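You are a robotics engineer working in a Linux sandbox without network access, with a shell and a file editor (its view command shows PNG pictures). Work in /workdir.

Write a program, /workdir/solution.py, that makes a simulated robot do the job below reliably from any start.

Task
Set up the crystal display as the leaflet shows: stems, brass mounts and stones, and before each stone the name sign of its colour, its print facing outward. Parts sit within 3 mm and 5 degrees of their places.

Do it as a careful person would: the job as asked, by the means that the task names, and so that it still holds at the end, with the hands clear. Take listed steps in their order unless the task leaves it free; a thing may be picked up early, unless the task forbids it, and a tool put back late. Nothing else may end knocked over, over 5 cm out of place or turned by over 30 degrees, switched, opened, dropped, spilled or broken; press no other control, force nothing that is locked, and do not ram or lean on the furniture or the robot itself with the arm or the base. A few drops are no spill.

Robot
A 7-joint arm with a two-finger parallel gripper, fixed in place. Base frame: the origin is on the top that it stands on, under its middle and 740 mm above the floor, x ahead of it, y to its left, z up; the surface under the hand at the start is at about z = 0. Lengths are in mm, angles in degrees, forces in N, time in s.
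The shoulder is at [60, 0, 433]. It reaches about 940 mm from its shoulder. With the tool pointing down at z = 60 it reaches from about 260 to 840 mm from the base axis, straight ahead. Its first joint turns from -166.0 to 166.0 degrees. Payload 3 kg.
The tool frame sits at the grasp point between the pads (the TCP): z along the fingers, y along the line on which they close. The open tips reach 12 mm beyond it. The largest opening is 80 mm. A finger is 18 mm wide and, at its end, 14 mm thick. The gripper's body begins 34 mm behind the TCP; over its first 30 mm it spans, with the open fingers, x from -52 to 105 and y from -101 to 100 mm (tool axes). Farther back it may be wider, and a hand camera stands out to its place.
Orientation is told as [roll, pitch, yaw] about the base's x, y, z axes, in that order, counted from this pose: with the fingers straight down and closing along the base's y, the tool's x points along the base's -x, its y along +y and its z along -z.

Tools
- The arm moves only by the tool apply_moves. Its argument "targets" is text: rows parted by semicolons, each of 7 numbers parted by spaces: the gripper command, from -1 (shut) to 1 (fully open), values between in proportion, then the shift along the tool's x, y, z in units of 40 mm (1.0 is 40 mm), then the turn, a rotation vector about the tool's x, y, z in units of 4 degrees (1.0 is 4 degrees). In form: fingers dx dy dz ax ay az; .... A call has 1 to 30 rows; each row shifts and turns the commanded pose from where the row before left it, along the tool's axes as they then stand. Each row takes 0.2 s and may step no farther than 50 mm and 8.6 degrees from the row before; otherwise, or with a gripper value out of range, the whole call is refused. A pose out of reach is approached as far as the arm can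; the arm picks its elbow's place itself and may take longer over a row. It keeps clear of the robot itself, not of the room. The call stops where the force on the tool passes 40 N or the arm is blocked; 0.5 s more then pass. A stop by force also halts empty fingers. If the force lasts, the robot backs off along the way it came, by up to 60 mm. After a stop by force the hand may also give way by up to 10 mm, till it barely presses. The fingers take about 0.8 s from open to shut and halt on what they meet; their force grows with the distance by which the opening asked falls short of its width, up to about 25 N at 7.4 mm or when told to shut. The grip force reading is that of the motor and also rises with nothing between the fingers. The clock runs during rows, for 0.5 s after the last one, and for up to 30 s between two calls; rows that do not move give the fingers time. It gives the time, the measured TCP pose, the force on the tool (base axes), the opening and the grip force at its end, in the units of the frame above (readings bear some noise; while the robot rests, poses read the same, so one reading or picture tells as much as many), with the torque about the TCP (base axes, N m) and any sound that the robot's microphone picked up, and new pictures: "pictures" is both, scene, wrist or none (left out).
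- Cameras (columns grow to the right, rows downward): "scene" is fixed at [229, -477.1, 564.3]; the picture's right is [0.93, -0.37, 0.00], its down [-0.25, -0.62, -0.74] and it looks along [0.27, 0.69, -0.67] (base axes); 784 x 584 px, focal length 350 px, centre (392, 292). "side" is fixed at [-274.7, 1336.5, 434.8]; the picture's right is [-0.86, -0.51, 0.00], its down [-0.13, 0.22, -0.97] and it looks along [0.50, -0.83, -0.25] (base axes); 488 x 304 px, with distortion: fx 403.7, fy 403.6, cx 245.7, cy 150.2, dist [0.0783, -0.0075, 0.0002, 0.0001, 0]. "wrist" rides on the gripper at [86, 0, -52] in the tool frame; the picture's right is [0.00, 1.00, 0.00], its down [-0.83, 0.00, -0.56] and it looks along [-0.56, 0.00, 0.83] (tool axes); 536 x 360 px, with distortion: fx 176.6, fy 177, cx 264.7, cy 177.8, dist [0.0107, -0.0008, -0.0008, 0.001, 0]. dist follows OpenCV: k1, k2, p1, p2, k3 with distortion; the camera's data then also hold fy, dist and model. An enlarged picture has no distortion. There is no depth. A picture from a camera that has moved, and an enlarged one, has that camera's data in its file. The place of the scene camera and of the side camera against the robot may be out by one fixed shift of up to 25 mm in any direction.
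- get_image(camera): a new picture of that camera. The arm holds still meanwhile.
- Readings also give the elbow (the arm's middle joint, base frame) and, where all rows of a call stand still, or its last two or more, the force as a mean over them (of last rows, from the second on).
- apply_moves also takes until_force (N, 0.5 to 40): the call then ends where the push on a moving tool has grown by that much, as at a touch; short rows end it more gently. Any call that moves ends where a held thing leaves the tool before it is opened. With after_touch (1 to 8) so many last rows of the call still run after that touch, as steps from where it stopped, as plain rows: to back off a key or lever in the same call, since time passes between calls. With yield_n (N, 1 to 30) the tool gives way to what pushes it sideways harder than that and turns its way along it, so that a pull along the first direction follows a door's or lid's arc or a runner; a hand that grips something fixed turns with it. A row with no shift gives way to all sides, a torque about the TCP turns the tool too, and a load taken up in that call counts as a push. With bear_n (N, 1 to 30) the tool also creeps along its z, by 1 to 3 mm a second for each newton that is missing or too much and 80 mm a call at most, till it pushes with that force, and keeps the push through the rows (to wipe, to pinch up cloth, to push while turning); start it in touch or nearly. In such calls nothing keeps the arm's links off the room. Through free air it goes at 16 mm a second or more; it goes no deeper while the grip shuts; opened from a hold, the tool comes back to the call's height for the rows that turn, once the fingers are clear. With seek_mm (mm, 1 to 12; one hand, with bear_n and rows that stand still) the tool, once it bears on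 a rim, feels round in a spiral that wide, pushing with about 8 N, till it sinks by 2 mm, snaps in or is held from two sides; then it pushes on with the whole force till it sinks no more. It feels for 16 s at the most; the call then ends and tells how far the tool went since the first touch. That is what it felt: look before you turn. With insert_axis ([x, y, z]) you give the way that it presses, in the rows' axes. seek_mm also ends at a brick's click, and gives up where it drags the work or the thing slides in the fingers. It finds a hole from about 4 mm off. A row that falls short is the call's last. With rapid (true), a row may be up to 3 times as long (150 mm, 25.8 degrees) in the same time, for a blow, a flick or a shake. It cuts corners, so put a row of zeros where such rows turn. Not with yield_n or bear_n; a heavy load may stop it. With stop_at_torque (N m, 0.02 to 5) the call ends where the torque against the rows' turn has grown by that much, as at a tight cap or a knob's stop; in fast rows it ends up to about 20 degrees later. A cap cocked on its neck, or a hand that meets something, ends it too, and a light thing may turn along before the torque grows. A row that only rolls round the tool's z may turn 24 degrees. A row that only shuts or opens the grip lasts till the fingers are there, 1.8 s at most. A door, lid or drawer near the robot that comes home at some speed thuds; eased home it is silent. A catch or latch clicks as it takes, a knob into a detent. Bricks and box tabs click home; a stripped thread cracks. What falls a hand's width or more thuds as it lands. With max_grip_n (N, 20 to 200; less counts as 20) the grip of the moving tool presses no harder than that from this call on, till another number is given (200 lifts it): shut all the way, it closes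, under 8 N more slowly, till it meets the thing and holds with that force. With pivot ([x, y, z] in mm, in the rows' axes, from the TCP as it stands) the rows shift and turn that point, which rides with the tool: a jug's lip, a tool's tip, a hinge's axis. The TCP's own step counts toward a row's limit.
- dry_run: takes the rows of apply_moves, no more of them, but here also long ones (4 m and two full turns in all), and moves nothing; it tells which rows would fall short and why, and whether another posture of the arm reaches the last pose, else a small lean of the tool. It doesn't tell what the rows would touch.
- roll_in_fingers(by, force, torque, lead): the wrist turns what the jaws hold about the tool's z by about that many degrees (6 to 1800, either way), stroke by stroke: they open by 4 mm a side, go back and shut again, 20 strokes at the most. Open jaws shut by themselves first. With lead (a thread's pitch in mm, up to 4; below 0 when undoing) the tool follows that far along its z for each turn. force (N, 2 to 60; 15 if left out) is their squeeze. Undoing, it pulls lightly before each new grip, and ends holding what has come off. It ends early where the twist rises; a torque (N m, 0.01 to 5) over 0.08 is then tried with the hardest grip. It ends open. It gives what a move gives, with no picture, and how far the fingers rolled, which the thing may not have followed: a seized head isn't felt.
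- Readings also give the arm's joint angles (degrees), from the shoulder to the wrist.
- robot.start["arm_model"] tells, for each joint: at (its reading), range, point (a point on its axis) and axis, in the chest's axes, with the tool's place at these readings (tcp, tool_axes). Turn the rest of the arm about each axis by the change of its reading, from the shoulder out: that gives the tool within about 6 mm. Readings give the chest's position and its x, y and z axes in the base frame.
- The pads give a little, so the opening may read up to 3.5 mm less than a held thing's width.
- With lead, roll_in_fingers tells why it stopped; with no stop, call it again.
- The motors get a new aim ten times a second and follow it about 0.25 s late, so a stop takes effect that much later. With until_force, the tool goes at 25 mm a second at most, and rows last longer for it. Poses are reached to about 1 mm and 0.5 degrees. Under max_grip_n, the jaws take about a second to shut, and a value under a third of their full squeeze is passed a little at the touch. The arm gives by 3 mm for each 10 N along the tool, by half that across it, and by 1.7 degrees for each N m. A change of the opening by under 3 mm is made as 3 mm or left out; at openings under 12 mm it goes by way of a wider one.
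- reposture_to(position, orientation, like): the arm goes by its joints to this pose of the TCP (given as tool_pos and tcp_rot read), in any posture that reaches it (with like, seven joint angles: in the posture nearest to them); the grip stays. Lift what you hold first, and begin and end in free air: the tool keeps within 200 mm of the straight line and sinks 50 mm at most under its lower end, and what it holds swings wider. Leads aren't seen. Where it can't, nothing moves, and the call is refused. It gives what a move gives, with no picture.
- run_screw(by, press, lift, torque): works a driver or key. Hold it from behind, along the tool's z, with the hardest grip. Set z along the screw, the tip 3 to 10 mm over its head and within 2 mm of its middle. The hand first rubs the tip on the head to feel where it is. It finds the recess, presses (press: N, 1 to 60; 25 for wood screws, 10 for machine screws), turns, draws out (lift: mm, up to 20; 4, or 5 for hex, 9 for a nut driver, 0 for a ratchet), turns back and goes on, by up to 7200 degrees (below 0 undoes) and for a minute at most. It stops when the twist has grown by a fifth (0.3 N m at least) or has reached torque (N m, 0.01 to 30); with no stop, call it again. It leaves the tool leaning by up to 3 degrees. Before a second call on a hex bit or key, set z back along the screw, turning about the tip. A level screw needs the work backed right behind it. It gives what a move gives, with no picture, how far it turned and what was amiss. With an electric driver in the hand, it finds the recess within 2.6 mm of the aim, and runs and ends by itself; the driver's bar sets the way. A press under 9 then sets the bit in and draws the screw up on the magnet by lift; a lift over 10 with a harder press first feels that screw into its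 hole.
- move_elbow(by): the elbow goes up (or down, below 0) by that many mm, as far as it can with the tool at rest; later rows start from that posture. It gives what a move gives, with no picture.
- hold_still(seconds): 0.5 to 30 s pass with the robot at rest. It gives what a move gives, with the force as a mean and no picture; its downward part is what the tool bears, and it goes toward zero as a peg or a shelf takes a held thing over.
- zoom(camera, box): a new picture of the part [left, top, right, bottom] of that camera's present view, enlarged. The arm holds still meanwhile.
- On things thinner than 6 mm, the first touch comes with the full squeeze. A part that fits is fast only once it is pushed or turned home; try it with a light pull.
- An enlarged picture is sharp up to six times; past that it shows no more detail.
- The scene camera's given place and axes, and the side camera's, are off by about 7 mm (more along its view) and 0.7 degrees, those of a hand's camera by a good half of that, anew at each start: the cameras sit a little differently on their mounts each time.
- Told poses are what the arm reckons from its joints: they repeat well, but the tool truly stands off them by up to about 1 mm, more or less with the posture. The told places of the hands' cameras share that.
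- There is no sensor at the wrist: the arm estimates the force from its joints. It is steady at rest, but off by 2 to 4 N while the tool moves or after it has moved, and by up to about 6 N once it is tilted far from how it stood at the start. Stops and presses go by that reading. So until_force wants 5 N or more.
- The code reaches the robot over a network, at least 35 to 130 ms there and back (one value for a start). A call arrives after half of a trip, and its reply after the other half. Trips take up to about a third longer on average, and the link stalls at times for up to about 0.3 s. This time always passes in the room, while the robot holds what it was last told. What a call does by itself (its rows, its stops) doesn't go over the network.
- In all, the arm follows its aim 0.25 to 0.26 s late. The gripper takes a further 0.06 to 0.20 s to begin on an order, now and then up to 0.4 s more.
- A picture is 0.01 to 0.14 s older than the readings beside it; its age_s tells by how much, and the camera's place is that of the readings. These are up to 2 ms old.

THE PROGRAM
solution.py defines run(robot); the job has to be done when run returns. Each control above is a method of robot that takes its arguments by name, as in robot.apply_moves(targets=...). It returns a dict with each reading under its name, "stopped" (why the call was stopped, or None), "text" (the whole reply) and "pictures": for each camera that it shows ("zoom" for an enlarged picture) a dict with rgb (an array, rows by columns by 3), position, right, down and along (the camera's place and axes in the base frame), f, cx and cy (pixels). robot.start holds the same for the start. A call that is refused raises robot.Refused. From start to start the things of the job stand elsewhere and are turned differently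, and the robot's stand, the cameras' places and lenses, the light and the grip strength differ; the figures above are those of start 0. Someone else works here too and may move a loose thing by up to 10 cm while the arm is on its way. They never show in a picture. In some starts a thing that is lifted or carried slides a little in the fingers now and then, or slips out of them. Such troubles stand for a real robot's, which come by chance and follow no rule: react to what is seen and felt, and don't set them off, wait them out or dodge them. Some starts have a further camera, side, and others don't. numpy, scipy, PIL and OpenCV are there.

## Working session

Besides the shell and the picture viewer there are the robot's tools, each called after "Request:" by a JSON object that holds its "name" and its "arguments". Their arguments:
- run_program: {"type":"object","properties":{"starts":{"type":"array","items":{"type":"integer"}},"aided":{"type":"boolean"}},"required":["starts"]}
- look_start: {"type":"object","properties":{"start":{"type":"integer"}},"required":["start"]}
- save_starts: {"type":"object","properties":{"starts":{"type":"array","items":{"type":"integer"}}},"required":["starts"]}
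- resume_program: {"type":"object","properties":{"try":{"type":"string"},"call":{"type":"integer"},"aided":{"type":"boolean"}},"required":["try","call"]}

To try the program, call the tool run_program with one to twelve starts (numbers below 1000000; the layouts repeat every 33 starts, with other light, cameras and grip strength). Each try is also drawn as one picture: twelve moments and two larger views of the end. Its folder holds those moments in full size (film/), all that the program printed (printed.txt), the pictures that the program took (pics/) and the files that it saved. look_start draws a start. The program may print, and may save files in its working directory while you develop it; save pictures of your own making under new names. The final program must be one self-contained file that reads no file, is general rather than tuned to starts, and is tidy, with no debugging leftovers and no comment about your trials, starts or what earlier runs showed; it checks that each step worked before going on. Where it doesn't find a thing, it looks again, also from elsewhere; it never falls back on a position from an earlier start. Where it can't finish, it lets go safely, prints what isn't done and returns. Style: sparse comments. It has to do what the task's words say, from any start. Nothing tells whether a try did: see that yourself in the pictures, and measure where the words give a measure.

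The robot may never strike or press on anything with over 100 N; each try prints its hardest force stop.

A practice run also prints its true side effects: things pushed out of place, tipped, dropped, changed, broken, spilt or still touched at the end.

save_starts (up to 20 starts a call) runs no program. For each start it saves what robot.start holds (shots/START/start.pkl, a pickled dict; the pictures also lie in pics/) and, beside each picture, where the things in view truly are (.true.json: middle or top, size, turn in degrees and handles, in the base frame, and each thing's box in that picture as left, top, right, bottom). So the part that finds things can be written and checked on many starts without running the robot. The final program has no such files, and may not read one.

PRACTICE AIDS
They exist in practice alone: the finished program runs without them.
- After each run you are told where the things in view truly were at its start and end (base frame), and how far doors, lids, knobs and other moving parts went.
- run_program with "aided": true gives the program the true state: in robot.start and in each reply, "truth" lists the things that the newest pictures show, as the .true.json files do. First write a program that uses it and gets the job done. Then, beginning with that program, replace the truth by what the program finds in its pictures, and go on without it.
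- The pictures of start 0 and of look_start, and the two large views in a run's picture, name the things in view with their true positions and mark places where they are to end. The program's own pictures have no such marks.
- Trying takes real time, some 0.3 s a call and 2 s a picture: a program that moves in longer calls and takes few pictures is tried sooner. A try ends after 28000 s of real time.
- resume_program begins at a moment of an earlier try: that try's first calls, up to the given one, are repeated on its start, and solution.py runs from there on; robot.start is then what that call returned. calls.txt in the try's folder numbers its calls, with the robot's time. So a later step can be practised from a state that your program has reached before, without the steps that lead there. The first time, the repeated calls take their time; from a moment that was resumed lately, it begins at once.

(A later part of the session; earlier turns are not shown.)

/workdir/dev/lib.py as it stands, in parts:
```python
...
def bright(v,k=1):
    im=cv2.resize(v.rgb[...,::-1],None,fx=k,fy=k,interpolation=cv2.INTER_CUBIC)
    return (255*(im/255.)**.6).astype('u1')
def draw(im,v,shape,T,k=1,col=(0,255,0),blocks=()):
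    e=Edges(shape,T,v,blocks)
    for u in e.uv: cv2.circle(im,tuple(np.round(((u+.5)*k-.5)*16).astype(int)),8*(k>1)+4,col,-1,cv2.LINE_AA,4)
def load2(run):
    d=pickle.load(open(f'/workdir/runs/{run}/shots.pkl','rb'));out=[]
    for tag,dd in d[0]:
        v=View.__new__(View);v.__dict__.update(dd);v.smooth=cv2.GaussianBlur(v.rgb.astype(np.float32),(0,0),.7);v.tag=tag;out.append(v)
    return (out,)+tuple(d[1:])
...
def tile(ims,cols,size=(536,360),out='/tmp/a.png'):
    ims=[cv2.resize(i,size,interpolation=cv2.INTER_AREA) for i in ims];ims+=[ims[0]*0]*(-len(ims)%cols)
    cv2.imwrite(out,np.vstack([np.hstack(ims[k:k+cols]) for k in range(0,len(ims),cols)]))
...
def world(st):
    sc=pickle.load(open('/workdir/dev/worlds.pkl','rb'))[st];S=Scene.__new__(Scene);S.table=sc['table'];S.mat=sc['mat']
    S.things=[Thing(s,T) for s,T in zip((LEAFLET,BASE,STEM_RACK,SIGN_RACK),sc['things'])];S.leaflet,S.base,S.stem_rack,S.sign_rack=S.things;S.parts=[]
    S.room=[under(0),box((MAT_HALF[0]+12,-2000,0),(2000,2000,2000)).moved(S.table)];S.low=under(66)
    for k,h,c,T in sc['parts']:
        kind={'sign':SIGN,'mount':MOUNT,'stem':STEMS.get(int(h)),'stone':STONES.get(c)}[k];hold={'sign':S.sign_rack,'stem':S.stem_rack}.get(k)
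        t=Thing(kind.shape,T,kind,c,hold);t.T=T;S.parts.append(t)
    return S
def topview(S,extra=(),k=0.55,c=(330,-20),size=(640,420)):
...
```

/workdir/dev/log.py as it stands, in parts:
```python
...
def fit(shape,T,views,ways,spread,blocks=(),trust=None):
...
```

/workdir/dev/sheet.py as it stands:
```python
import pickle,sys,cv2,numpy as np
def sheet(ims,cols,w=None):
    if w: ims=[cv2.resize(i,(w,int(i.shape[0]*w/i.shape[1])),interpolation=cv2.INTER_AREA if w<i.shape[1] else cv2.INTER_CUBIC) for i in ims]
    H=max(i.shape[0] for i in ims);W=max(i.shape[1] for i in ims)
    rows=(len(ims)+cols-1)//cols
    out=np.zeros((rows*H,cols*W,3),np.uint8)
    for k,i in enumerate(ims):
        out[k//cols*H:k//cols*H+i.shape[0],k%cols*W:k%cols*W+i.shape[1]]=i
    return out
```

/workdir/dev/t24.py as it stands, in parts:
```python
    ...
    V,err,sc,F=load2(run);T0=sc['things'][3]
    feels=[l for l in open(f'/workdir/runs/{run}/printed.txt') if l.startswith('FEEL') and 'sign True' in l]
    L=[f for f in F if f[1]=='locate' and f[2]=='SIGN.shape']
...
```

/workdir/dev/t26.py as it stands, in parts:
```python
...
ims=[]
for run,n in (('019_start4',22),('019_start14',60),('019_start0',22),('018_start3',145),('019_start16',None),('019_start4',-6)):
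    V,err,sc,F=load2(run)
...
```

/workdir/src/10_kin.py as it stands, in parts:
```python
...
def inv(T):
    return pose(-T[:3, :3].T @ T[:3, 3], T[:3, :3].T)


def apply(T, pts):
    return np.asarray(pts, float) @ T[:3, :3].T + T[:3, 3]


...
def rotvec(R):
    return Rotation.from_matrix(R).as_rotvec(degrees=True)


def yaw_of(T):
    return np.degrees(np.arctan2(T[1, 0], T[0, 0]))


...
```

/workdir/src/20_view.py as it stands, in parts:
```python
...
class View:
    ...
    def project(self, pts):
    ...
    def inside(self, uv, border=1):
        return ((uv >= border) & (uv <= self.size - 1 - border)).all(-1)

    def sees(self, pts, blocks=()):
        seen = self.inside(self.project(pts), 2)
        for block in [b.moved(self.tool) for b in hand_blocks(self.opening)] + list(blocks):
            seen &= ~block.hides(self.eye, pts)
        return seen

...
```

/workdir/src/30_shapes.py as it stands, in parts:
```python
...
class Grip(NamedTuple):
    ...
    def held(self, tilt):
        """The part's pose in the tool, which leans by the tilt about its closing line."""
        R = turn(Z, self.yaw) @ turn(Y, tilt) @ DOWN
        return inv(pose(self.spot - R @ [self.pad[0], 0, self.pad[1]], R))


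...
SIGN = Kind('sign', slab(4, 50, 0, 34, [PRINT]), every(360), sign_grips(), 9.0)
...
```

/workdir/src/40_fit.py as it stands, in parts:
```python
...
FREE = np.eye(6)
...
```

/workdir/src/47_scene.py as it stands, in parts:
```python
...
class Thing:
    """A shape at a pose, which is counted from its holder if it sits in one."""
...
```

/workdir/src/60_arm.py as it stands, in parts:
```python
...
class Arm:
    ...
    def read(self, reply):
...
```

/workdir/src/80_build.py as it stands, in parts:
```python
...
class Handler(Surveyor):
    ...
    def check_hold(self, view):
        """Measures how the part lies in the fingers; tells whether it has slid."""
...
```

```bash
cd /workdir; for s in 1 5 7 10 16; do echo "== $s"; grep -E '^(TAKE|Trouble|FORGET|Not done|PUT)|truth|left the tool|SOUND' runs/019_start$s/printed.txt | grep -B2 -A6 -E 'left the tool|is not where' | cut -c1-170 | head -40; done
```

```text
== 1
      truth medium brass stem [377. 127. 140.] yaw -128.0 tilt 1
      truth medium brass stem [351. -27.   5.] yaw -173.0 tilt 90
   hop False [10.  2. -7. -3.  0.  1. -2.] the held thing left the tool; the commanded pose is now the measured one
Trouble: the 90 mm stem is not where it was
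FORGET 90 mm stem [313.  22.  94.] t=936
TAKE 90 mm stem [394. 438.  12.] cost 2.8 (0, 68, 10, 0, 0.0, (0, 0), 0.0) tilt 30 t=936
      truth medium brass stem [393. 438.  88.] yaw -92.0 tilt 0
      truth medium brass stem [394. 438. 137.] yaw -91.0 tilt 0
PUT 90 mm stem [298.6   8.1  14. ] on block t=959
      truth medium brass stem [421. 184. 138.] yaw -105.0 tilt 2
--
PUT mount [299.4 -54.2  62. ] on 60 mm stem t=1106
      truth brass mount [373.  50.  16.] yaw 116.0 tilt 69
   hop False [ 10.  10.  11. -16.  -2.   5.   8.] the held thing left the tool; the commanded pose is now the measured one
Trouble: the mount is not where it was
FORGET mount [403.  60. 104.] t=1108
TAKE mount [151. 281.   0.] cost 2.8 (0, 23, 39, 0.0, 0.0, (0, 0), 0.0) tilt 30 t=1108
      truth brass mount [150. 281.  25.] yaw -98.0 tilt 0
      truth brass mount [150. 281. 103.] yaw -98.0 tilt 0
PUT mount [299.4 -54.2  62. ] on 60 mm stem t=1126
      truth brass mount [314. 135. 154.] yaw -137.0 tilt 1
--
      truth blue lapis stone [ 198. -378.   46.] yaw 132.0 tilt 0
      truth blue lapis stone [ 139. -338.   10.] yaw 55.0 tilt 91
   slide [ 0.1 -0.1 80. ] {'until_force': 25} miss [ 0.5 -0.8 -1.4] F [0.9 0.5 0.6] w 0.0 stopped in row 9: the held thing left the tool; the commanded pose is now the me
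Trouble: the blue stone stayed behind
TAKE blue stone [ 198. -377.    0.] cost 3.5 (45, 42, 20.9, 0.0, 0.0, (0, 0), 0.0) tilt 30 t=1324
FORGET blue stone [ 198. -377.    0.] t=1334
Trouble: things have been moved
TAKE green stone [ 144. -254.    0.] cost 3.0 (0, 27, 40, 1.0, 0.0, (0, 6), 0.0) tilt 19 t=1338
      truth green malachite stone [ 145. -253.   40.] yaw 168.0 tilt 0
      truth green malachite stone [ 148. -269.   31.] yaw 168.0 tilt 7
   slide [ 0.3 -0.6 80.1] {'until_force': 25} miss [ -0.3   0.5 -57.4] F [0.6 0.2 1. ] w 0.0 stopped in row 3: the held thing left the tool; the commanded pose is now the
Trouble: the green stone stayed behind
TAKE green stone [ 144. -254.    0.] cost 2.9 (0, 27, 40, 1.0, 0.0, (0, 6), 0.0) tilt 20 t=1354
      truth green malachite stone [ 147. -266.   29.] yaw 168.0 tilt 0
Trouble: the green stone is not where it was
FORGET green stone [ 144. -254.    0.] t=1359
TAKE blue stone [ 169. -359.   11.] cost 8.3 (45, 42, 20.9, 0.0, 0.0, (0, 0), 0.0) tilt 41 t=1359
Trouble: things have been moved
== 5
      truth brass mount [ 168. -124.   23.] yaw 110.0 tilt 0
      truth brass mount [ 206. -143.   16.] yaw 96.0 tilt 70
   slide [ 41.78 -73.11  85.45] {'until_force': 25} miss [-27.38  46.71 -53.05] F [0.6 1.1 0. ] w 0.0 stopped in row 5: the held thing left the tool; the commanded pose i
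Trouble: the mount stayed behind
TAKE mount [ 168. -123.    0.] cost 8.0 (0, 23, 39, 3.0, 0.0, (-5, 7), 0.0) tilt 35 t=133
FORGET mount [ 168. -123.    0.] t=138
Trouble: things have been moved
TAKE green sign [ 246. -482.   11.] cost 2.0 (270, 28, 4, 0, 0, (0, 0), 0.0) tilt 9 t=138
      truth green name sign [ 246. -483.   42.] yaw -114.0 tilt 0
--
      truth purple name sign [ 244. -108.   52.] yaw -90.0 tilt 9
      truth purple name sign [ 260. -106.   34.] yaw -90.0 tilt 90
Trouble: the purple sign is not where it was
FORGET purple sign [ 246. -105.   23.] t=649
TAKE yellow sign [ 282. -498.   10.] cost 1.4 (270, 28, 4, 0, 0, (0, 0), 0.0) tilt 0 t=701
PUT yellow sign [ 245.  -353.2   23.3] on block t=720
TAKE pink sign [ 393. -545.   10.] cost 3.2 (270, 28, 4, 0, 0, (0, 0), 0.0) tilt 20 t=734
      truth pink name sign [ 393. -545.   42.] yaw -113.0 tilt 0
      truth pink name sign [ 393. -545.  112.] yaw -113.0 tilt 0
--
TAKE mount [546.  -1.  -0.] cost 2.4 (0, 23, 39, 0.0, 0.0, (0, 0), 0.0) tilt 19 t=988
      truth brass mount [563.  65.  13.] yaw 2.0 tilt 0
Trouble: the mount is not where it was
FORGET mount [546.  -0.  -0.] t=1002
TAKE mount [343. 203.   0.] cost 2.4 (0, 23, 39, 0.0, 0.0, (0, 0), 0.0) tilt 19 t=1002
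      truth brass mount [341. 203.  24.] yaw 115.0 tilt 0
      truth brass mount [340. 203. 104.] yaw 115.0 tilt 0
PUT mount [ 298.6 -106.2   62.1] on 60 mm stem t=1023
      truth brass mount [364.  34. 117.] yaw 77.0 tilt 0
--
TAKE yellow stone [ 160. -252.    0.] cost 4.8 (0, 24, 25.6, 0.0, 0.0, (0, 0), 0.0) tilt 19 t=1173
PUT yellow stone [ -22.5 -386.8    0. ] on mat t=1194
   slide [  0.02   0.33 -69.62] {'until_force': 8} miss [ 0.18  0.07 32.42] F [-0.1  2.   1. ] w 0.0 stopped in row 4: the held thing left the tool; the commanded pose is
Trouble: the yellow stone is not where it was
FORGET yellow stone [ -22. -387.   54.] t=1201
TAKE purple stone [ 119. -446.    0.] cost 2.2 (0, 37, 25.6, 0.0, 0.0, (0, 0), 0.0) tilt 19 t=1201
Trouble: things have been moved
TAKE purple stone [ 119. -446.    0.] cost 2.1 (0, 37, 25.6, 0.0, 0.0, (0, 0), 0.0) tilt 19 t=1207
      truth purple amethyst stone [ 121. -446.   44.] yaw 83.0 tilt 0
      truth purple amethyst stone [ 121. -446.  124.] yaw 83.0 tilt 0
== 7
      truth brass mount [721. -96.  19.] yaw -172.0 tilt 69
      SOUND {'heard': 'thud'}
   hop False [ 1.  3. -1. -5.  2.  2.  3.] the held thing left the tool; the commanded pose is now the measured one
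Trouble: the mount is not where it was
FORGET mount [720. -33. 186.] t=595
TAKE mount [635. 371.   0.] cost 1.3 (0, 23, 39, 0.0, 0.0, (0, 0), 0.0) tilt 0 t=595
      truth brass mount [748. -81.  19.] yaw 82.0 tilt 69
      truth brass mount [635. 371.  23.] yaw 95.0 tilt 0
      truth brass mount [635. 371. 105.] yaw 95.0 tilt 0
PUT mount [427.7   7.1  91.7] on 90 mm stem t=612
--
      truth blue lapis stone [ 225. -351.   35.] yaw -90.0 tilt 0
TAKE yellow stone [176. -87.   0.] cost 6.4 (0, 24, 25.6, 1.0, 0.0, (0, 6), 0.0) tilt 45 t=739
   slide [33.69 -9.22 82.75] {'until_force': 25} miss [ 0.11  0.52 -0.45] F [ 0.3 -2.2 -2.2] w 0.0 stopped in row 9: the held thing left the tool; the commanded pose is n
Trouble: the yellow stone stayed behind
TAKE yellow stone [177. -88.   0.] cost 9.6 (90, 24, 29.4, 3.5, 0.0, (0, 6), 0.0) tilt 40 t=760
FORGET yellow stone [177. -88.   0.] t=764
Trouble: things have been moved
TAKE yellow stone [212. -97.   0.] cost 5.2 (0, 24, 25.6, 1.0, 0.0, (0, 6), 0.0) tilt 39 t=764
PUT yellow stone [384.7 -36.5  81.9] on mount t=779
== 10
      truth medium brass stem [445.  76.  13.] yaw -121.0 tilt 86
      truth medium brass stem [457.  93.   5.] yaw -121.0 tilt 90
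Trouble: the 90 mm stem is not where it was
FORGET 90 mm stem [417.   4.  14.] t=459
TAKE 90 mm stem [177. 360.  12.] cost 1.2 (0, 68, 10, 0, 0.0, (0, 0), 0.0) tilt 9 t=459
      truth medium brass stem [176. 360.  87.] yaw -45.0 tilt 0
      truth medium brass stem [176. 360. 138.] yaw -45.0 tilt 0
PUT 90 mm stem [417.5   4.   13.6] on block t=477
      truth medium brass stem [357. 218. 138.] yaw -82.0 tilt 0
--
TAKE green stone [ 466. -415.    0.] cost 2.8 (0, 27, 40, 1.0, 0.0, (0, 6), 0.0) tilt 9 t=903
      truth green malachite stone [ 466. -415.   41.] yaw 142.0 tilt 0
   slide [-0.1 -0.2 79.6] {'until_force': 25} miss [  2.   -2.1 -53.7] F [ 1.1  0.5 15.5] w 0.0 stopped in row 3: the held thing left the tool; the commanded pose is now 
Trouble: the green stone stayed behind
TAKE green stone [ 466. -416.    0.] cost 2.5 (0, 27, 40, 1.0, 0.0, (0, 6), 0.0) tilt 9 t=923
      truth green malachite stone [ 466. -414.  120.] yaw 152.0 tilt 0
PUT green stone [373.9  47.8 142.7] on mount t=940
      truth green malachite stone [ 520. -127.  230.] yaw 174.0 tilt 7
      truth green malachite stone [389.  50. 260.] yaw -163.0 tilt 0
== 16
PUT green sign [365.1  87.8  23. ] on block t=143
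      truth green name sign [250. -69.  22.] yaw -146.0 tilt 90
   hop False [-11.  -5.   2.  11.  -9.  -5.   2.] the held thing left the tool; the commanded pose is now the measured one
Trouble: the green sign is not where it was
FORGET green sign [267. -58.  94.] t=144
TAKE purple sign [ 267. -124.   10.] cost 4.2 (90, 28, 4, 0, 0, (0, 0), 0.0) tilt 30 t=210
Trouble: the hand met something at the purple sign
TAKE purple sign [ 268. -123.   10.] cost 3.8 (90, 28, 4, 0, 0, (0, 0), 0.0) tilt 10 t=228
      truth pink name sign [ 324. -188.   27.] yaw -138.0 tilt 14
      truth green name sign [248. -65.  22.] yaw -146.0 tilt 90
--
Trouble: the base or a rack has been moved
TAKE blue sign [ 305. -167.   11.] cost 2.6 (90, 28, 4, 0, 0, (0, 0), 0.0) tilt 20 t=347
Trouble: the blue sign is not where it was
FORGET blue sign [ 305. -168.   10.] t=351
TAKE 120 mm stem [792. 263.  12.] cost 1.5 (0, 98, 10, 0, 0.0, (0, 0), 0.0) tilt 9 t=426
      truth long brass stem [791. 263. 103.] yaw -132.0 tilt 0
      truth long brass stem [791. 263. 153.] yaw -132.0 tilt 0
PUT 120 mm stem [401.9  50.7  13.6] on block t=442
      truth long brass stem [768. 255. 232.] yaw -132.0 tilt 0
--
      truth brass mount [530.  60.  24.] yaw -102.0 tilt 0
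      truth brass mount [527.  72.  14.] yaw -102.0 tilt 3
   slide [-0.8 -0.1 79.7] {'until_force': 25} miss [ 0.1  0.4 -0.2] F [ 1.5  0.  -1.9] w 10.3 stopped in row 8: the held thing left the tool; the commanded pose is now th
Trouble: the mount stayed behind
TAKE mount [530.  59.   0.] cost 0.9 (0, 23, 39, 0.0, 0.0, (0, 0), 0.0) tilt 0 t=645
Trouble: the mount is not where it was
FORGET mount [530.  59.   0.] t=648
TAKE mount [606.  42.   0.] cost 1.3 (0, 23, 39, 0.0, 0.0, (0, 0), 0.0) tilt 0 t=648
Trouble: things have been moved
TAKE mount [527.  72.  -0.] cost 1.2 (0, 23, 39, 0.0, 0.0, (0, 0), 0.0) tilt 0 t=657
      truth brass mount [527.  73.  24.] yaw -102.0 tilt 0
      truth brass mount [526.  73. 104.] yaw -102.0 tilt 0
--
TAKE mount [457. -37.   0.] cost 2.3 (0, 23, 39, 0.0, 0.0, (0, 0), 0.0) tilt 19 t=691
      truth brass mount [516. -35.  13.] yaw 4.0 tilt 0
Trouble: the mount is not where it was
FORGET mount [456. -37.   0.] t=705
TAKE mount [606.  42.   0.] cost 2.8 (0, 23, 39, 0.0, 0.0, (0, 0), 0.0) tilt 19 t=705
Trouble: things have been moved
```

```bash
cd /workdir/dev; cat > t27.py <<'E'
from lib import *
ims=[]
for run,p in (('019_start5',(260,-106,34)),('019_start16',(250,-69,22)),('019_start1',(351,-27,5)),('019_start1',(139,-338,10)),('019_start7',(748,-81,19)),('019_start10',(457,93,5))):
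    V,err,sc,F=load2(run);p=np.array(p,float)
    L=open(f'/workdir/runs/{run}/printed.txt').read()
    c=[(np.linalg.norm(v.eye-p)/v.focal[0],v) for v in V[len(V)*2//5 if run!='019_start16' else 25:] if v.sees(p[None])[0] and v.inside(v.project(p),40)]
    c=[v for g,v in c if g<2.2]
    for v in (c[len(c)//2],c[-1]):
        uv=v.project(p);r=max(40,int(80*v.focal[0]/np.linalg.norm(v.eye-p)))
        im=cv2.getRectSubPix(bright(v),(2*r,2*r),tuple(uv));im=cv2.resize(im,(320,320),interpolation=cv2.INTER_CUBIC)
        cv2.putText(im,'%s #%d g%.2f'%(run[4:],v.n,np.linalg.norm(v.eye-p)/v.focal[0]),(3,15),0,.5,(255,255,255));ims.append(im)
tile(ims,4,(320,320))
E
python t27.py
```

```text
(no output)
```

View /tmp/a.png

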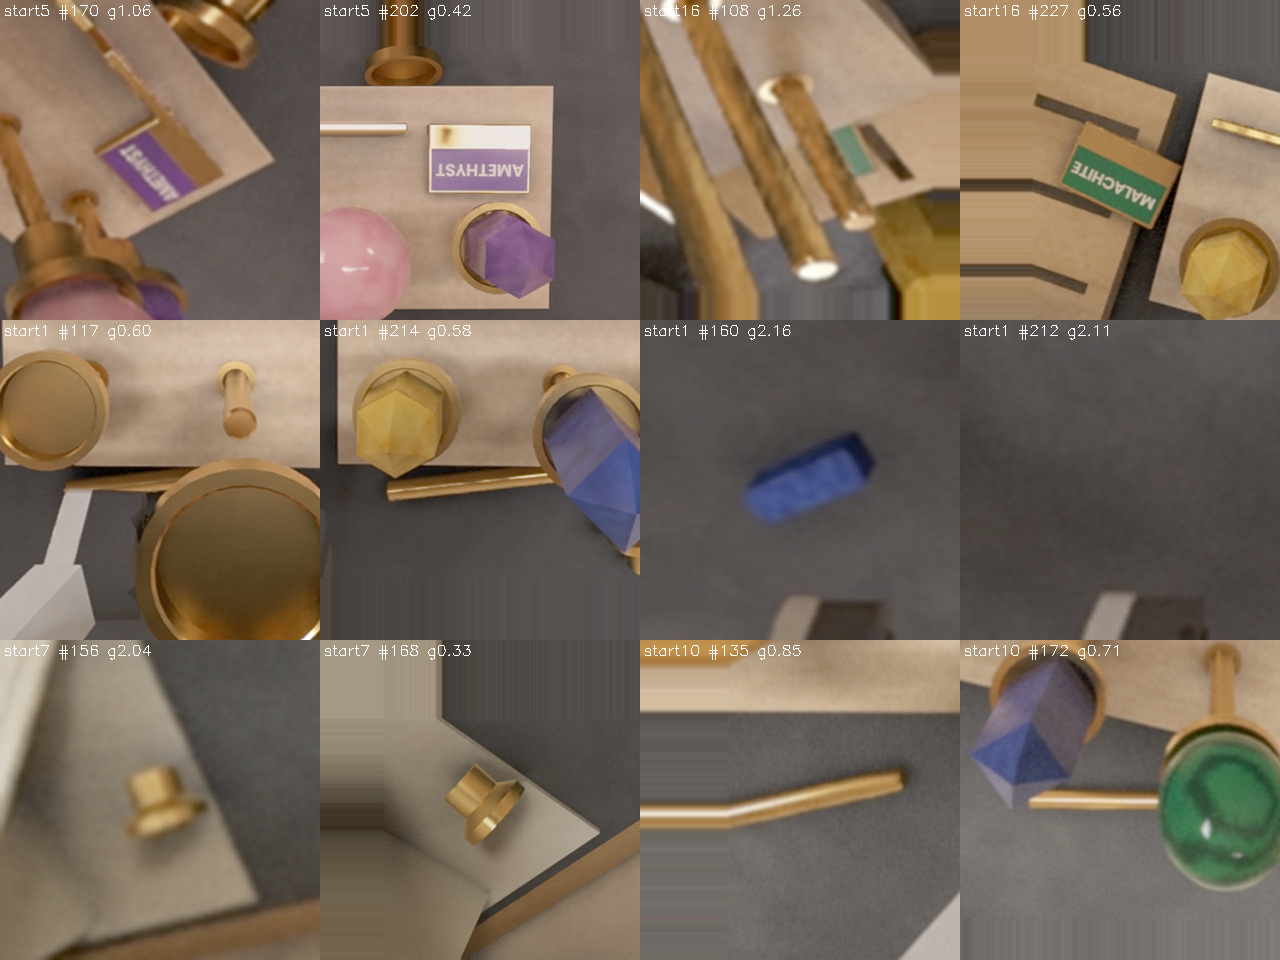

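```bash
cd /workdir/dev; grep -E '^(TAKE|PUT|STOCK)' ../runs/019_start7/printed.txt | grep -E 'mount|STOCK' | cut -c1-400 | head -8; cat > t28.py <<'E'
from lib import *
V,err,sc,F=load2('019_start7');print(sc['things'][0][:3,3],yaw_of(sc['things'][0]), sc['table'][:3,3],yaw_of(sc['table']))
S=world(7)
im=cv2.imread(glob.glob('/workdir/shots/7/pics/*scene.png')[0])
tile([bright(V[156]),bright(V[168]),topview(S),im],2,(640,430))
E
python t28.py
```

```text
STOCK [('purple', 60), ('pink', 90), ('green', 120), ('blue', 90), ('yellow', 60)] base [459.1   63.63   0.  ] -44.979574875310895 [('purple stone', [175.0, -282.0]), ('blue stone', [210.0, -175.0]), ('yellow stone', [176.0, -87.0]), ('green stone', [529.0, -36.0]), ('mount', [812.0, -1.0]), ('pink stone', [285.0, 77.0]), ('mount', [609.0, 260.0]), ('mount', [635.0, 371.0]), ('mount', [437.0, 207.
TAKE mount [609. 260.   0.] cost 1.0 (0, 23, 39, 0.0, 0.0, (0, 0), 0.0) tilt 0 t=473
PUT mount [560.4 138.8  61.8] on 60 mm stem t=488
TAKE mount [437. 207.   0.] cost 1.8 (0, 23, 39, 0.0, 0.0, (0, 0), 0.0) tilt 0 t=501
PUT mount [384.5 -37.1  61.2] on 60 mm stem t=524
TAKE mount [457. 280.   0.] cost 1.2 (0, 23, 39, 0.0, 0.0, (0, 0), 0.0) tilt 0 t=540
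PUT mount [514.8  94.6  91.8] on 90 mm stem t=558
TAKE mount [812.  -1.   0.] cost 2.9 (0, 23, 39, 0.0, 0.0, (0, 0), 0.0) tilt 9 t=572
[ 526.84 -137.83    0.  ] -44.77802331998561 [465.24  57.45   0.  ] -44.95141907706637
```

View /tmp/a.png

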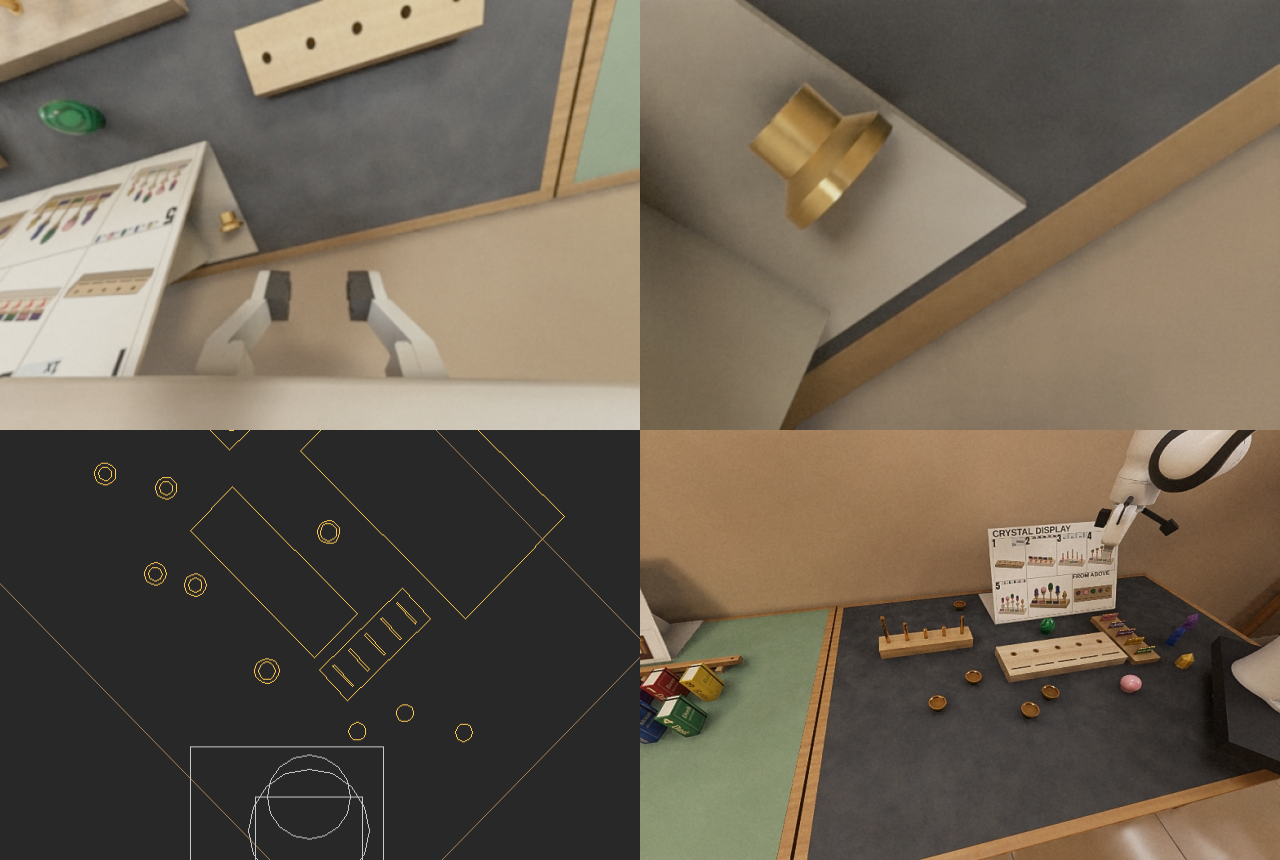

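```bash
cd /workdir/dev; cat pfit.py | head -60; cat > t29.py <<'E'
from lib import *
import re
# replay check_hold on signs
class H(Handler):
    def __init__(s): pass
class A: pass
for st in (0,1,4,5,9,10,13,18,8):
    V,err,sc,F=load2('019_start%d'%st);seen=set();out=[]
    for f in F:
        if f[1]=='check_hold' and f[2]=='SIGN.shape' and f[0] not in seen:
            seen.add(f[0]);v=V[f[0]];h=H();h.arm=A();h.arm.T=v.tool;h.part=Thing(SIGN.shape,f[3],SIGN);h.taken=inv(v.tool)@f[3];t0=h.taken
            r=h.check_hold(v);sc_=fit(SIGN.shape,h.part.T,[v],FREE[:1],(.1,)).score
            out.append('%d%s:%.2f(%.1f)'%(f[0],'S'*r,sc_,np.linalg.norm((h.held-t0)[:3,3])))
    print(st,' '.join(out))
E
python t29.py
```

```text
from lib import *
from scipy.spatial import cKDTree
def pfit(make,p0,sig,views,reaches=(6,4,2.5,2,2),cam=None,slack=0.4,groups=None,blocks=()):
    """make(dict)->list of (Shape,T). cam: initial error twist or None (fixed)."""
    names=list(p0);n=len(names);groups=groups or list(range(len(views)));G=max(groups)+1
    x=np.r_[[p0[k] for k in names],np.zeros(6) if cam is None else cam,np.zeros(3*G)].astype(float)
    x0=x.copy();S=np.r_[[sig.get(k,3.) for k in names],[6,6,6,.8,.8,.8],np.full(3*G,slack)]
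    def model(x):
        parts=make(dict(zip(names,x[:n])));out=[]
        for v,g in zip(views,groups):
            if cam is not None: v.mount(twist(x[n:n+6]))
            out.append([Edges(s,shifted(T,x[n+6+3*g:n+9+3*g]),v,blocks) for s,T in parts])
        return out
    for reach in reaches:
        E=model(x);tg=[]
        for es in E:
            row=[]
            for e in es:
                if len(e.uv)<2: row.append(None);continue
                off,sure=e.offsets(reach);row.append((e.uv+off[:,None]*e.normal,np.sqrt(sure*e.weight/e.weight.mean()),e.uv,e.normal))
            tg.append(row)
        def res(x):
            out=[]
            for es,row in zip(model(x),tg):
                for e,t in zip(es,row):
                    if t is None: continue
                    i=cKDTree(np.c_[e.uv,8*e.normal**2,8*e.normal.prod(1)]).query(np.c_[t[2],8*t[3]**2,8*t[3].prod(1)])[1]
                    out.append(((t[0]-e.uv[i])*e.normal[i]).sum(1)*np.sign((e.normal[i]*t[3]).sum(1)))
            return np.concatenate(out)
        w0=np.concatenate([t[1] for row in tg for t in row if t is not None])
        r0=res(x);J=np.zeros((len(r0),len(x)))
        for k in range(n+6*(cam is not None)) if True else ():
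            d=np.zeros(len(x));d[k]=.05 if k<n+3 else .01;J[:,k]=np.clip((res(x+d)-r0)/d[k],-60,60)
        owner=np.concatenate([np.full(len(t[1]),g) for row,g in zip(tg,groups) for t in row if t is not None])
        for a in range(3):
            d=np.zeros(len(x));d[n+6+a::3]=.05;col=np.clip((res(x+d)-r0)/.05,-60,60)
            for g in range(G): J[owner==g,n+6+3*g+a]=col[owner==g]
        s=np.zeros(len(x))
        for _ in range(5):
            w=w0**2/(1+((r0+J@s)/(.35*reach))**2)/3
            s=np.linalg.solve(J.T*w@J+np.diag(1/S**2),-J.T*w@r0-(x-x0)/S**2)
        x=x+s
    model(x)
    print({k:round(float(v),2) for k,v in zip(names,x)},'cam',x[n:n+6],'rms %.2f'%np.sqrt((w@(r0+J@s)**2)/w.sum()),'slack',x[n+6:].reshape(-1,3).std(0))
    return dict(zip(names,x[:n])),x[n:n+6],x[n+6:].reshape(-1,3)
def show(make,p,views,sl,groups=None,cols=3,w=600,k=2):
    ims=[]
    for i,v in enumerate(views):
        im=bright(v,k)
        for s,T in make(p): draw(im,v,s,shifted(T,sl[groups[i] if groups else i]),k)
        ims.append(im)
    return ims
0 24:0.83(1.1) 25:0.68(1.4) 26S:0.92(20.1) 27S:0.90(20.4) 28S:0.86(4.8) 29S:0.75(46.7) 30S:0.83(5.2) 31S:0.85(17.8) 32S:0.87(4.5) 33S:0.79(41.2) 34S:0.83(4.6) 35S:0.88(41.1) 36S:0.85(4.5) 37S:0.77(4.8) 38S:0.90(33.4) 39:0.61(1.3) 40S:0.92(35.6) 41S:0.80(44.5) 42S:0.85(4.2) 43S:0.77(40.4) 63:0.87(1.1) 64:0.76(1.0) 70:0.75(1.2) 71:0.79(1.0) 76:0.81(0.5) 77:0.84(0.9) 82:0.76(0.4) 83:0.77(1.0)
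1 24:0.77(1.1) 25:0.76(1.1) 30:0.71(2.0) 31:0.64(1.6) 32S:0.80(6.4) 33S:0.75(6.3) 34S:0.79(6.1) 35S:0.74(6.2) 36S:0.83(6.0) 37S:0.76(6.3) 38S:0.82(5.9) 39S:0.74(5.9) 40S:0.81(5.7) 41S:0.67(6.3) 42S:0.81(5.8) 43S:0.72(5.8) 44S:0.83(5.8) 45S:0.74(6.2) 46S:0.79(5.6) 47S:0.76(5.9) 48S:0.79(5.7) 49S:0.67(6.4) 55:0.79(0.9) 56:0.79(0.9) 61:0.78(1.1) 62:0.77(0.6) 67:0.69(0.7) 68:0.81(1.0)
4 57:0.71(1.5) 58:0.66(1.5) 59S:0.79(4.7) 60S:0.82(40.4) 61S:0.78(35.3) 62S:0.72(41.0) 63S:0.82(4.6) 64S:0.80(5.6) 65S:0.78(4.8) 66S:0.76(5.0) 67S:0.84(50.5) 68S:0.81(4.7) 69S:0.83(4.7) 70S:0.80(4.5) 71S:0.80(4.5) 72:0.59(1.5) 73S:0.81(4.5) 74S:0.76(4.7) 75S:0.80(4.8) 76S:0.75(4.5) 92:0.78(0.9) 93:0.70(0.9) 94:0.64(0.8) 95:0.73(0.9) 100:0.76(1.4) 101:0.68(1.5) 102:0.62(0.6) 103S:0.84(4.7) 104:0.63(0.5) 105S:0.84(4.6) 106:0.63(0.9) 107:0.60(0.6) 108:0.62(1.2) 109S:0.96(19.8) 110S:0.94(21.2) 111S:0.77(6.9) 118:0.76(0.9) 119:0.75(1.3)
5 30:0.81(0.5) 31:0.82(0.5) 36:0.72(1.5) 37:0.68(1.4) 38S:0.87(43.2) 39:0.64(0.3) 40S:0.89(44.0) 41:0.63(0.2) 42S:0.88(44.6) 43:0.64(0.2) 44S:0.91(45.4) 45S:0.75(4.5) 46:0.60(0.1) 47:0.64(0.4) 48S:0.76(4.8) 49S:0.79(4.7) 68:0.70(0.4) 69:0.67(0.6) 74:0.78(0.5) 75:0.75(0.8) 80:0.78(0.1) 81:0.66(0.6)
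9 25:0.77(0.8) 26:0.73(0.6) 31S:0.73(6.3) 32S:0.93(19.7) 33S:0.95(22.0) 34S:0.91(22.1) 35S:0.84(42.2) 36S:0.92(20.9) 37S:0.94(21.1) 38S:0.94(34.4) 39S:0.90(20.2) 40S:0.85(34.7) 41S:0.93(18.4) 42S:0.92(19.3) 43S:0.92(19.6) 44S:0.92(17.3) 45S:0.90(17.0) 46S:0.91(18.6) 47S:0.80(3.9) 48S:0.86(4.2) 49S:0.96(21.6) 50S:0.84(18.7) 51S:0.70(4.1) 52:0.56(1.5) 53S:0.70(33.2) 54S:0.78(4.1) 55S:0.77(33.8) 56S:0.93(20.8) 57S:0.90(14.8) 58S:0.84(31.5) 59S:0.88(15.2) 60S:0.88(33.8) 61S:0.89(13.1) 62S:0.91(12.6) 63S:0.94(19.3) 64S:0.90(13.8) 65S:0.88(13.2) 66S:0.96(19.6) 67S:0.80(3.6) 68S:0.87(31.3) 69S:0.88(11.1) 70S:0.88(32.1) 71S:0.88(11.5) 72S:0.89(11.5) 73S:0.86(10.5) 78S:0.90(30.8) 79:0.68(3.2) 84:0.83(0.6) 85:0.82(1.0) 90:0.80(0.4) 91:0.71(0.5)
10 28:0.63(0.5) 29:0.64(0.9) 34:0.71(0.3) 35:0.70(1.2) 36:0.76(1.2) 37:0.73(1.5) 42:0.58(0.5) 43:0.70(0.3) 48:0.65(0.5) 49:0.69(0.5) 54:0.59(0.3) 55:0.55(0.2)
13 27:0.77(1.3) 28:0.78(1.1) 33:0.77(0.7) 34:0.74(0.8) 39:0.68(0.7) 40:0.87(0.7) 45:0.78(0.3) 46S:0.83(5.3) 47:0.61(0.6) 48:0.65(0.5) 53:0.78(0.5) 54:0.65(0.3) 156S:0.73(15.7) 157:0.55(0.3) 158:0.68(0.6) 163:0.79(0.4) 164S:0.79(9.2)
18 27:0.73(0.1) 28:0.82(0.7) 37:0.76(1.2) 38:0.83(1.2) 43:0.73(0.3) 44:0.73(0.4) 49:0.79(0.5) 50:0.75(0.8) 55:0.76(0.3) 56:0.76(0.5) 57:0.74(1.1) 58:0.71(1.0) 172:0.65(0.5) 173:0.74(0.3)
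8 32S:0.81(22.2) 33S:0.74(4.1) 34:0.64(0.3) 35S:0.80(15.4) 36:0.65(0.3) 50:0.82(1.1) 51:0.71(1.5) 56:0.75(3.0) 57:0.64(3.1) 62:0.80(1.4) 63:0.67(1.1) 68:0.68(1.3) 69:0.65(1.1) 182:0.75(0.2) 183:0.85(0.2)
```

```bash
cd /workdir/dev; cat > t30.py <<'E'
from lib import *
class H(Handler):
    def __init__(s): pass
class A: pass
ims=[]
for st,n in ((0,26),(1,32),(5,38),(9,31),(13,46),(4,59),(8,32),(13,156)):
    V,err,sc,F=load2('019_start%d'%st)
    f=next(f for f in F if f[1]=='check_hold' and f[0]==n)
    v=V[f[0]];h=H();h.arm=A();h.arm.T=v.tool;h.part=Thing(SIGN.shape,f[3],SIGN);h.taken=inv(v.tool)@f[3];t0=h.taken
    r=h.check_hold(v);im=bright(v,2);draw(im,v,SIGN.shape,f[3],2,(0,0,255));draw(im,v,SIGN.shape,h.part.T,2)
    print(st,n,t0[:3,3],rotvec(t0[:3,:3]),h.held[:3,3],rotvec(h.held[:3,:3]@t0[:3,:3].T),'w',v.opening)
    uv=v.project(apply(f[3],SIGN.shape.middle))*2;im=cv2.getRectSubPix(im,(500,500),tuple(uv))
    cv2.putText(im,'%d #%d'%(st,n),(5,20),0,.7,(255,255,255));ims.append(im)
tile(ims,4,(400,400))
E
python t30.py
```

```text
0 26 [-17.94   0.15  19.51] [  0.72 138.56  -0.05] [-36.93   0.04  12.82] [  0.   -24.2    0.21] w 50.2
1 32 [-16.47  -0.19  22.42] [ -0.44 146.19   0.1 ] [-14.52  -0.34  28.47] [-0.12 13.49 -0.14] w 49.9
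5 38 [-18.21  -0.12  20.42] [ -0.5  139.87   0.05] [-60.66  -0.27  28.44] [  0.02 -22.41   0.04] w 49.9
9 31 [-14.05   0.    24.38] [  0. 150.  -0.] [-20.39  -0.15  24.39] [0.14 1.54 0.16] w 50.0
13 46 [-14.16   0.    24.18] [-110.4   110.4   -29.58] [-9.21 -0.36 26.07] [-0.36  2.8   0.51] w 3.9
4 59 [-17.18  -0.07  21.66] [ -0.46 143.16  -0.  ] [-14.92   0.06  25.75] [-0.2  11.01 -0.06] w 50.0
8 32 [-15.74  -0.    23.26] [ -0.  145.2  -0. ] [-37.43   0.32  28.08] [  0.04 -21.77  -0.68] w 50.1
13 156 [-0.71  0.   38.73] [-110.36 -110.36   29.63] [-16.41   0.11  37.57] [ -0.05 -16.7   -0.07] w 3.1
```

View /tmp/a.png

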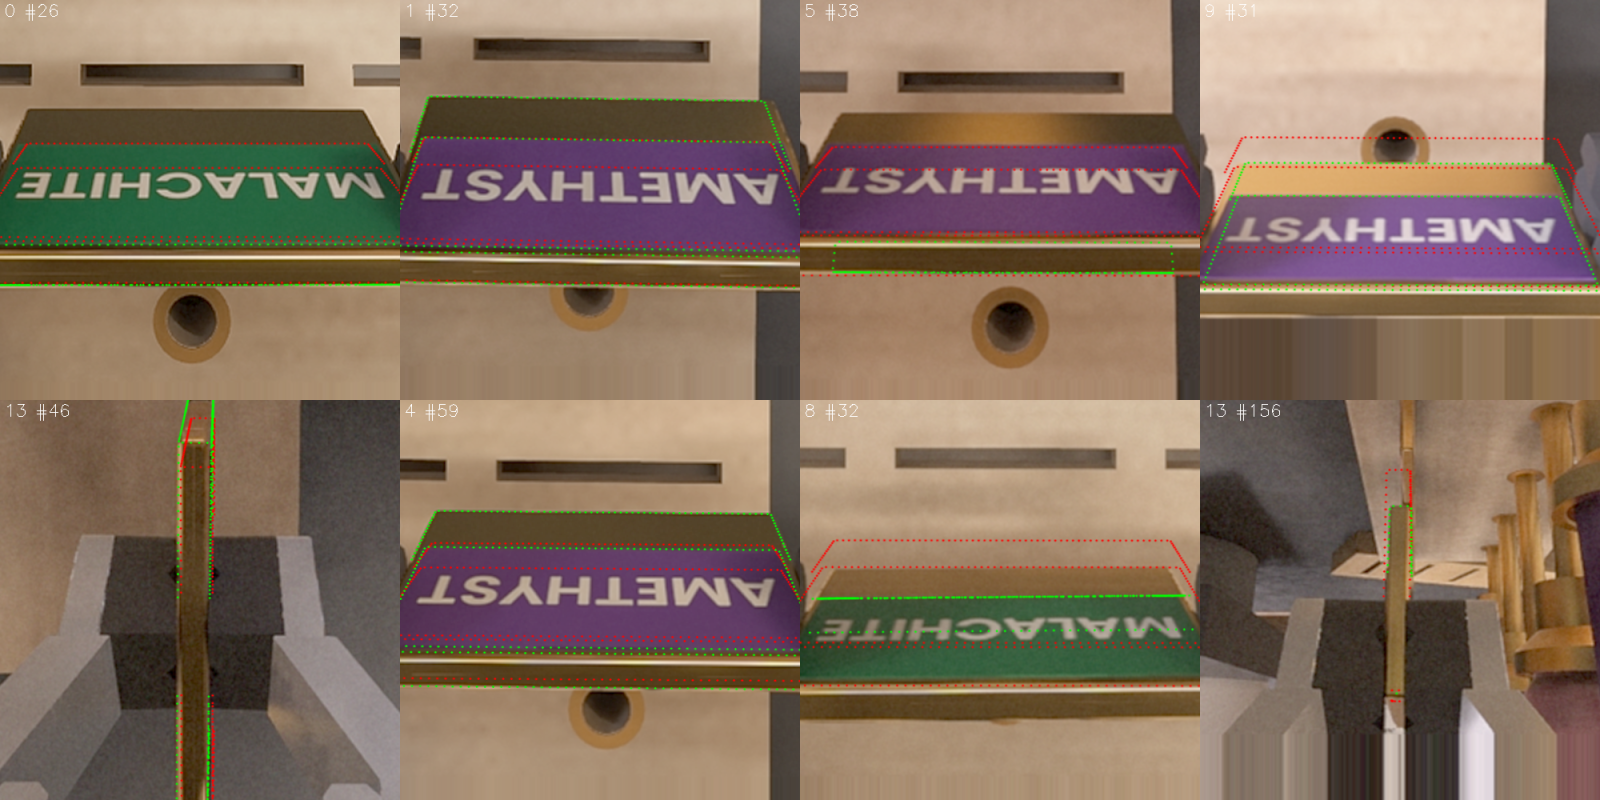

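```bash
cd /workdir; grep -n -E 'force on the tool|passed 40|blocked|40 N' runs/019_start16/printed.txt | cut -c1-260 | head -5; grep -n -B22 -A2 -m1 'Trouble: the 90 mm stem' runs/019_start10/printed.txt | cut -c1-150 | head -5; grep -n -E 'SLID|PUT 90|TAKE 90|FEEL 90|check_hold STEMS\[90' runs/019_start10/printed.txt | cut -c1-140 | head -24
```

```text
97:   slide [-15.83 -13.86 -32.7 ] {'until_force': 10} miss [1.63 2.16 4.4 ] F [3.  0.6 0.6] w 17.9 stopped in row 2: the force on the tool passed its limit at 40 N (the readings are from after the stop); the commanded pose is now the measured one 
136:   slide [ 0.    0.   -9.84] {'until_force': 7} miss [0.2  0.3  2.44] F [1.  0.  0.3] w 3.8 stopped in row 7: the force on the tool changed by as much as was asked; the commanded pose now lies on the row's line, as far along as the tool got 
172:   slide [  0.     0.   -10.23] {'until_force': 7} miss [ 0.1   0.   10.13] F [ 1.6 -0.3 -0.2] w 4.2 stopped in row 3: the force on the tool changed by as much as was asked; the commanded pose now lies on the row's line, as far along as the tool got 
219:   slide [ 0.    0.   -8.46] {'until_force': 7} miss [ 0.1  -0.1   2.66] F [0.4 1.1 1.4] w 4.2 stopped in row 6: the force on the tool changed by as much as was asked; the commanded pose now lies on the row's line, as far along as the tool got 
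277:   slide [  0.     0.   -17.17] {'until_force': 7} miss [ 0.3  -0.3   2.87] F [ 1.2  1.  -1.1] w 9.5 stopped in row 12: the force on the tool changed by as much as was asked; the commanded pose now lies on the row's line, as far along as the tool got 
443-   slide [0. 0. 0.]  miss [0. 0. 0.] F [ 1.7 -0.6  1.1] w 18.1  
444-      truth medium brass stem [457.  93.   5.] yaw -121.0 tilt 90
445-   slide [ 0.78 -0.68 11.96]  miss [0.12 0.18 0.14] F [ 1.8  0.9 -0.6] w 18.1  
446-   slide [-0.12 -0.18 19.86]  miss [-0.18  0.28 -0.06] F [ 1.3  0.3 -1.5] w 18.1  
447-   fit#72 measure STEMS[90].shap score 0.24 seen 0.77 d [-1.53 -1.28 -0.02] [0. 0. 0.]
350:TAKE 90 mm stem [283. 254.  12.] cost 1.1 (0, 68, 10, 0, 0.0, (0, 0), 0.0) tilt 9 t=406
363:PUT 90 mm stem [416.9   4.   14.3] on block t=421
365:   fit#66 check_hold STEMS[90].shap score 0.29 seen 0.73 d [-0.07 -0.26 -0.12] [0.01 0.01 0.  ]
366:   fit#66 check_hold STEMS[90].shap score 0.30 seen 0.69 d [-7.49  0.   -1.04] [ 0.   -0.83 -0.  ]
367:   fit#66 check_hold STEMS[90].shap score 0.42 seen 0.70 d [-0.09 -0.4  -0.09] [ 0.07 -0.03  0.31]
368:   fit#66 check_hold STEMS[90].shap score 0.58 seen 0.72 d [-2.47 -0.    9.2 ] [ 0.    0.39 -0.  ]
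369:   fit#66 check_hold STEMS[90].shap score 0.60 seen 0.72 d [-0.03 -0.15  0.01] [ 0.01 -0.    0.02]
370:   fit#66 check_hold STEMS[90].shap score 0.59 seen 0.73 d [-1.55  0.    0.03] [ 0.    0.86 -0.  ]
371:   fit#66 check_hold STEMS[90].shap score 0.59 seen 0.72 d [-0.01 -0.1  -0.  ] [ 0.01 -0.01  0.03]
372:   fit#66 check_hold STEMS[90].shap score 0.64 seen 0.81 d [-8.88  0.    1.35] [ 0.    2.27 -0.  ]
373:   fit#66 check_hold STEMS[90].shap score 0.71 seen 0.82 d [-0.01 -0.26 -0.04] [-0.18  0.06  0.24]
374:SLID 90 mm stem [-24.06  -0.25  98.19]
376:   fit#67 check_hold STEMS[90].shap score 0.58 seen 0.84 d [-0.23 -0.31 -0.25] [-0.1  -0.03  0.26]
377:   fit#67 check_hold STEMS[90].shap score 0.66 seen 0.85 d [-6.54 -0.    4.91] [-0.    3.72 -0.  ]
378:   fit#67 check_hold STEMS[90].shap score 0.73 seen 0.84 d [ 0.01 -0.19 -0.02] [-0.19  0.02  0.39]
379:   fit#67 check_hold STEMS[90].shap score 0.54 seen 0.90 d [-4.24  0.    2.4 ] [ 0. -4. -0.]
380:   fit#67 check_hold STEMS[90].shap score 0.61 seen 0.90 d [-0.   -0.22  0.02] [-0.14  0.02  0.15]
381:   fit#67 check_hold STEMS[90].shap score 0.47 seen 0.99 d [-3.57  0.   10.59] [0.   3.76 0.  ]
382:   fit#67 check_hold STEMS[90].shap score 0.54 seen 0.99 d [ 0.02 -0.22 -0.02] [-0.1   0.02  0.37]
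383:   fit#67 check_hold STEMS[90].shap score 0.46 seen 1.00 d [-3.99  0.    6.87] [0.   1.13 0.  ]
384:   fit#67 check_hold STEMS[90].shap score 0.51 seen 1.00 d [ 0.11 -0.22  0.02] [-0.05  0.05  0.27]
385:SLID 90 mm stem [-27.66  -0.31 103.38]
388:   fit#68 check_hold STEMS[90].shap score 0.60 seen 0.85 d [0.12 0.86 0.2 ] [-0.17  0.04 -0.83]
389:   fit#68 check_hold STEMS[90].shap score 0.25 seen 0.85 d [ 1.63  0.   -1.1 ] [ 0.  -1.2 -0. ]
```

```bash
cd /workdir; grep -E 'slide|hop' runs/019_start16/printed.txt | grep -E 'stopped|False' | grep -v -E 'touch|left the tool' | cut -c1-250 | head -8; echo; grep -E 'slide|hop' runs/019_start4/printed.txt | grep -E 'stopped|False' | grep -v -E 'touch|left the tool' | cut -c1-250 | head -4; grep -h -m2 -E 'slide.*stopped' runs/019_start14/printed.txt | cut -c1-330
```

```text
   slide [-15.83 -13.86 -32.7 ] {'until_force': 10} miss [1.63 2.16 4.4 ] F [3.  0.6 0.6] w 17.9 stopped in row 2: the force on the tool passed its limit at 40 N (the readings are from after the stop); the commanded pose is now the measured one 
   slide [ 0.    0.   -9.84] {'until_force': 7} miss [0.2  0.3  2.44] F [1.  0.  0.3] w 3.8 stopped in row 7: the force on the tool changed by as much as was asked; the commanded pose now lies on the row's line, as far along as the tool got 
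   slide [  0.     0.   -10.23] {'until_force': 7} miss [ 0.1   0.   10.13] F [ 1.6 -0.3 -0.2] w 4.2 stopped in row 3: the force on the tool changed by as much as was asked; the commanded pose now lies on the row's line, as far along as the tool got 
   slide [ 0.    0.   -8.46] {'until_force': 7} miss [ 0.1  -0.1   2.66] F [0.4 1.1 1.4] w 4.2 stopped in row 6: the force on the tool changed by as much as was asked; the commanded pose now lies on the row's line, as far along as the tool got 
   slide [  0.     0.   -17.17] {'until_force': 7} miss [ 0.3  -0.3   2.87] F [ 1.2  1.  -1.1] w 9.5 stopped in row 12: the force on the tool changed by as much as was asked; the commanded pose now lies on the row's line, as far along as the tool got
   slide [  0.     0.   -18.34] {'until_force': 7} miss [ 0.   -0.4   2.84] F [ 1.4  1.3 -1.2] w 9.5 stopped in row 13: the force on the tool changed by as much as was asked; the commanded pose now lies on the row's line, as far along as the tool got
   slide [  0.     0.   -17.48] {'until_force': 7} miss [ 0.6  -0.1   2.88] F [0.3 1.1 0.2] w 9.9 stopped in row 12: the force on the tool changed by as much as was asked; the commanded pose now lies on the row's line, as far along as the tool got 
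   slide [  0.    0.  -18.2] {'until_force': 7} miss [ 0.4 -0.4  3. ] F [ 1.9  0.3 -0.9] w 9.9 stopped in row 13: the force on the tool changed by as much as was asked; the commanded pose now lies on the row's line, as far along as the tool got 

   slide [ 0.    0.   -5.42] {'until_force': 6} miss [ 0.2  -0.1   4.22] F [1.4 0.9 1.2] w 50.0 stopped in row 6: the force on the tool changed by as much as was asked; the commanded pose now lies on the row's line, as far along as the tool got 
   slide [ 0.    0.   -5.92] {'until_force': 6} miss [ 0.   -0.3   4.12] F [ 1.5  0.6 -0.3] w 50.0 stopped in row 4: the force on the tool changed by as much as was asked; the commanded pose now lies on the row's line, as far along as the tool got 
   slide [ 0.    0.   -5.72] {'until_force': 6} miss [0.2  0.   4.12] F [ 1.2  0.5 -1.3] w 50.0 stopped in row 6: the force on the tool changed by as much as was asked; the commanded pose now lies on the row's line, as far along as the tool got 
   slide [ 0.    0.   -5.92] {'until_force': 6} miss [ 0.1  -0.1   3.92] F [ 1.1 -0.2 -0.7] w 50.0 stopped in row 6: the force on the tool changed by as much as was asked; the commanded pose now lies on the row's line, as far along as the tool got 
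   slide [ 0.    0.   -8.67] {'until_force': 7} miss [0.4  0.   1.97] F [2.2 0.2 2.1] w 3.6 stopped in row 6: the force on the tool changed by as much as was asked; the commanded pose now lies on the row's line, as far along as the tool got 
   slide [ 0.    0.   -8.26] {'until_force': 7} miss [-0.1   0.1   1.26] F [0.  0.  2.7] w 4.1 stopped in row 6: the force on the tool changed by as much as was asked; the commanded pose now lies on the row's line, as far along as the tool got 
```

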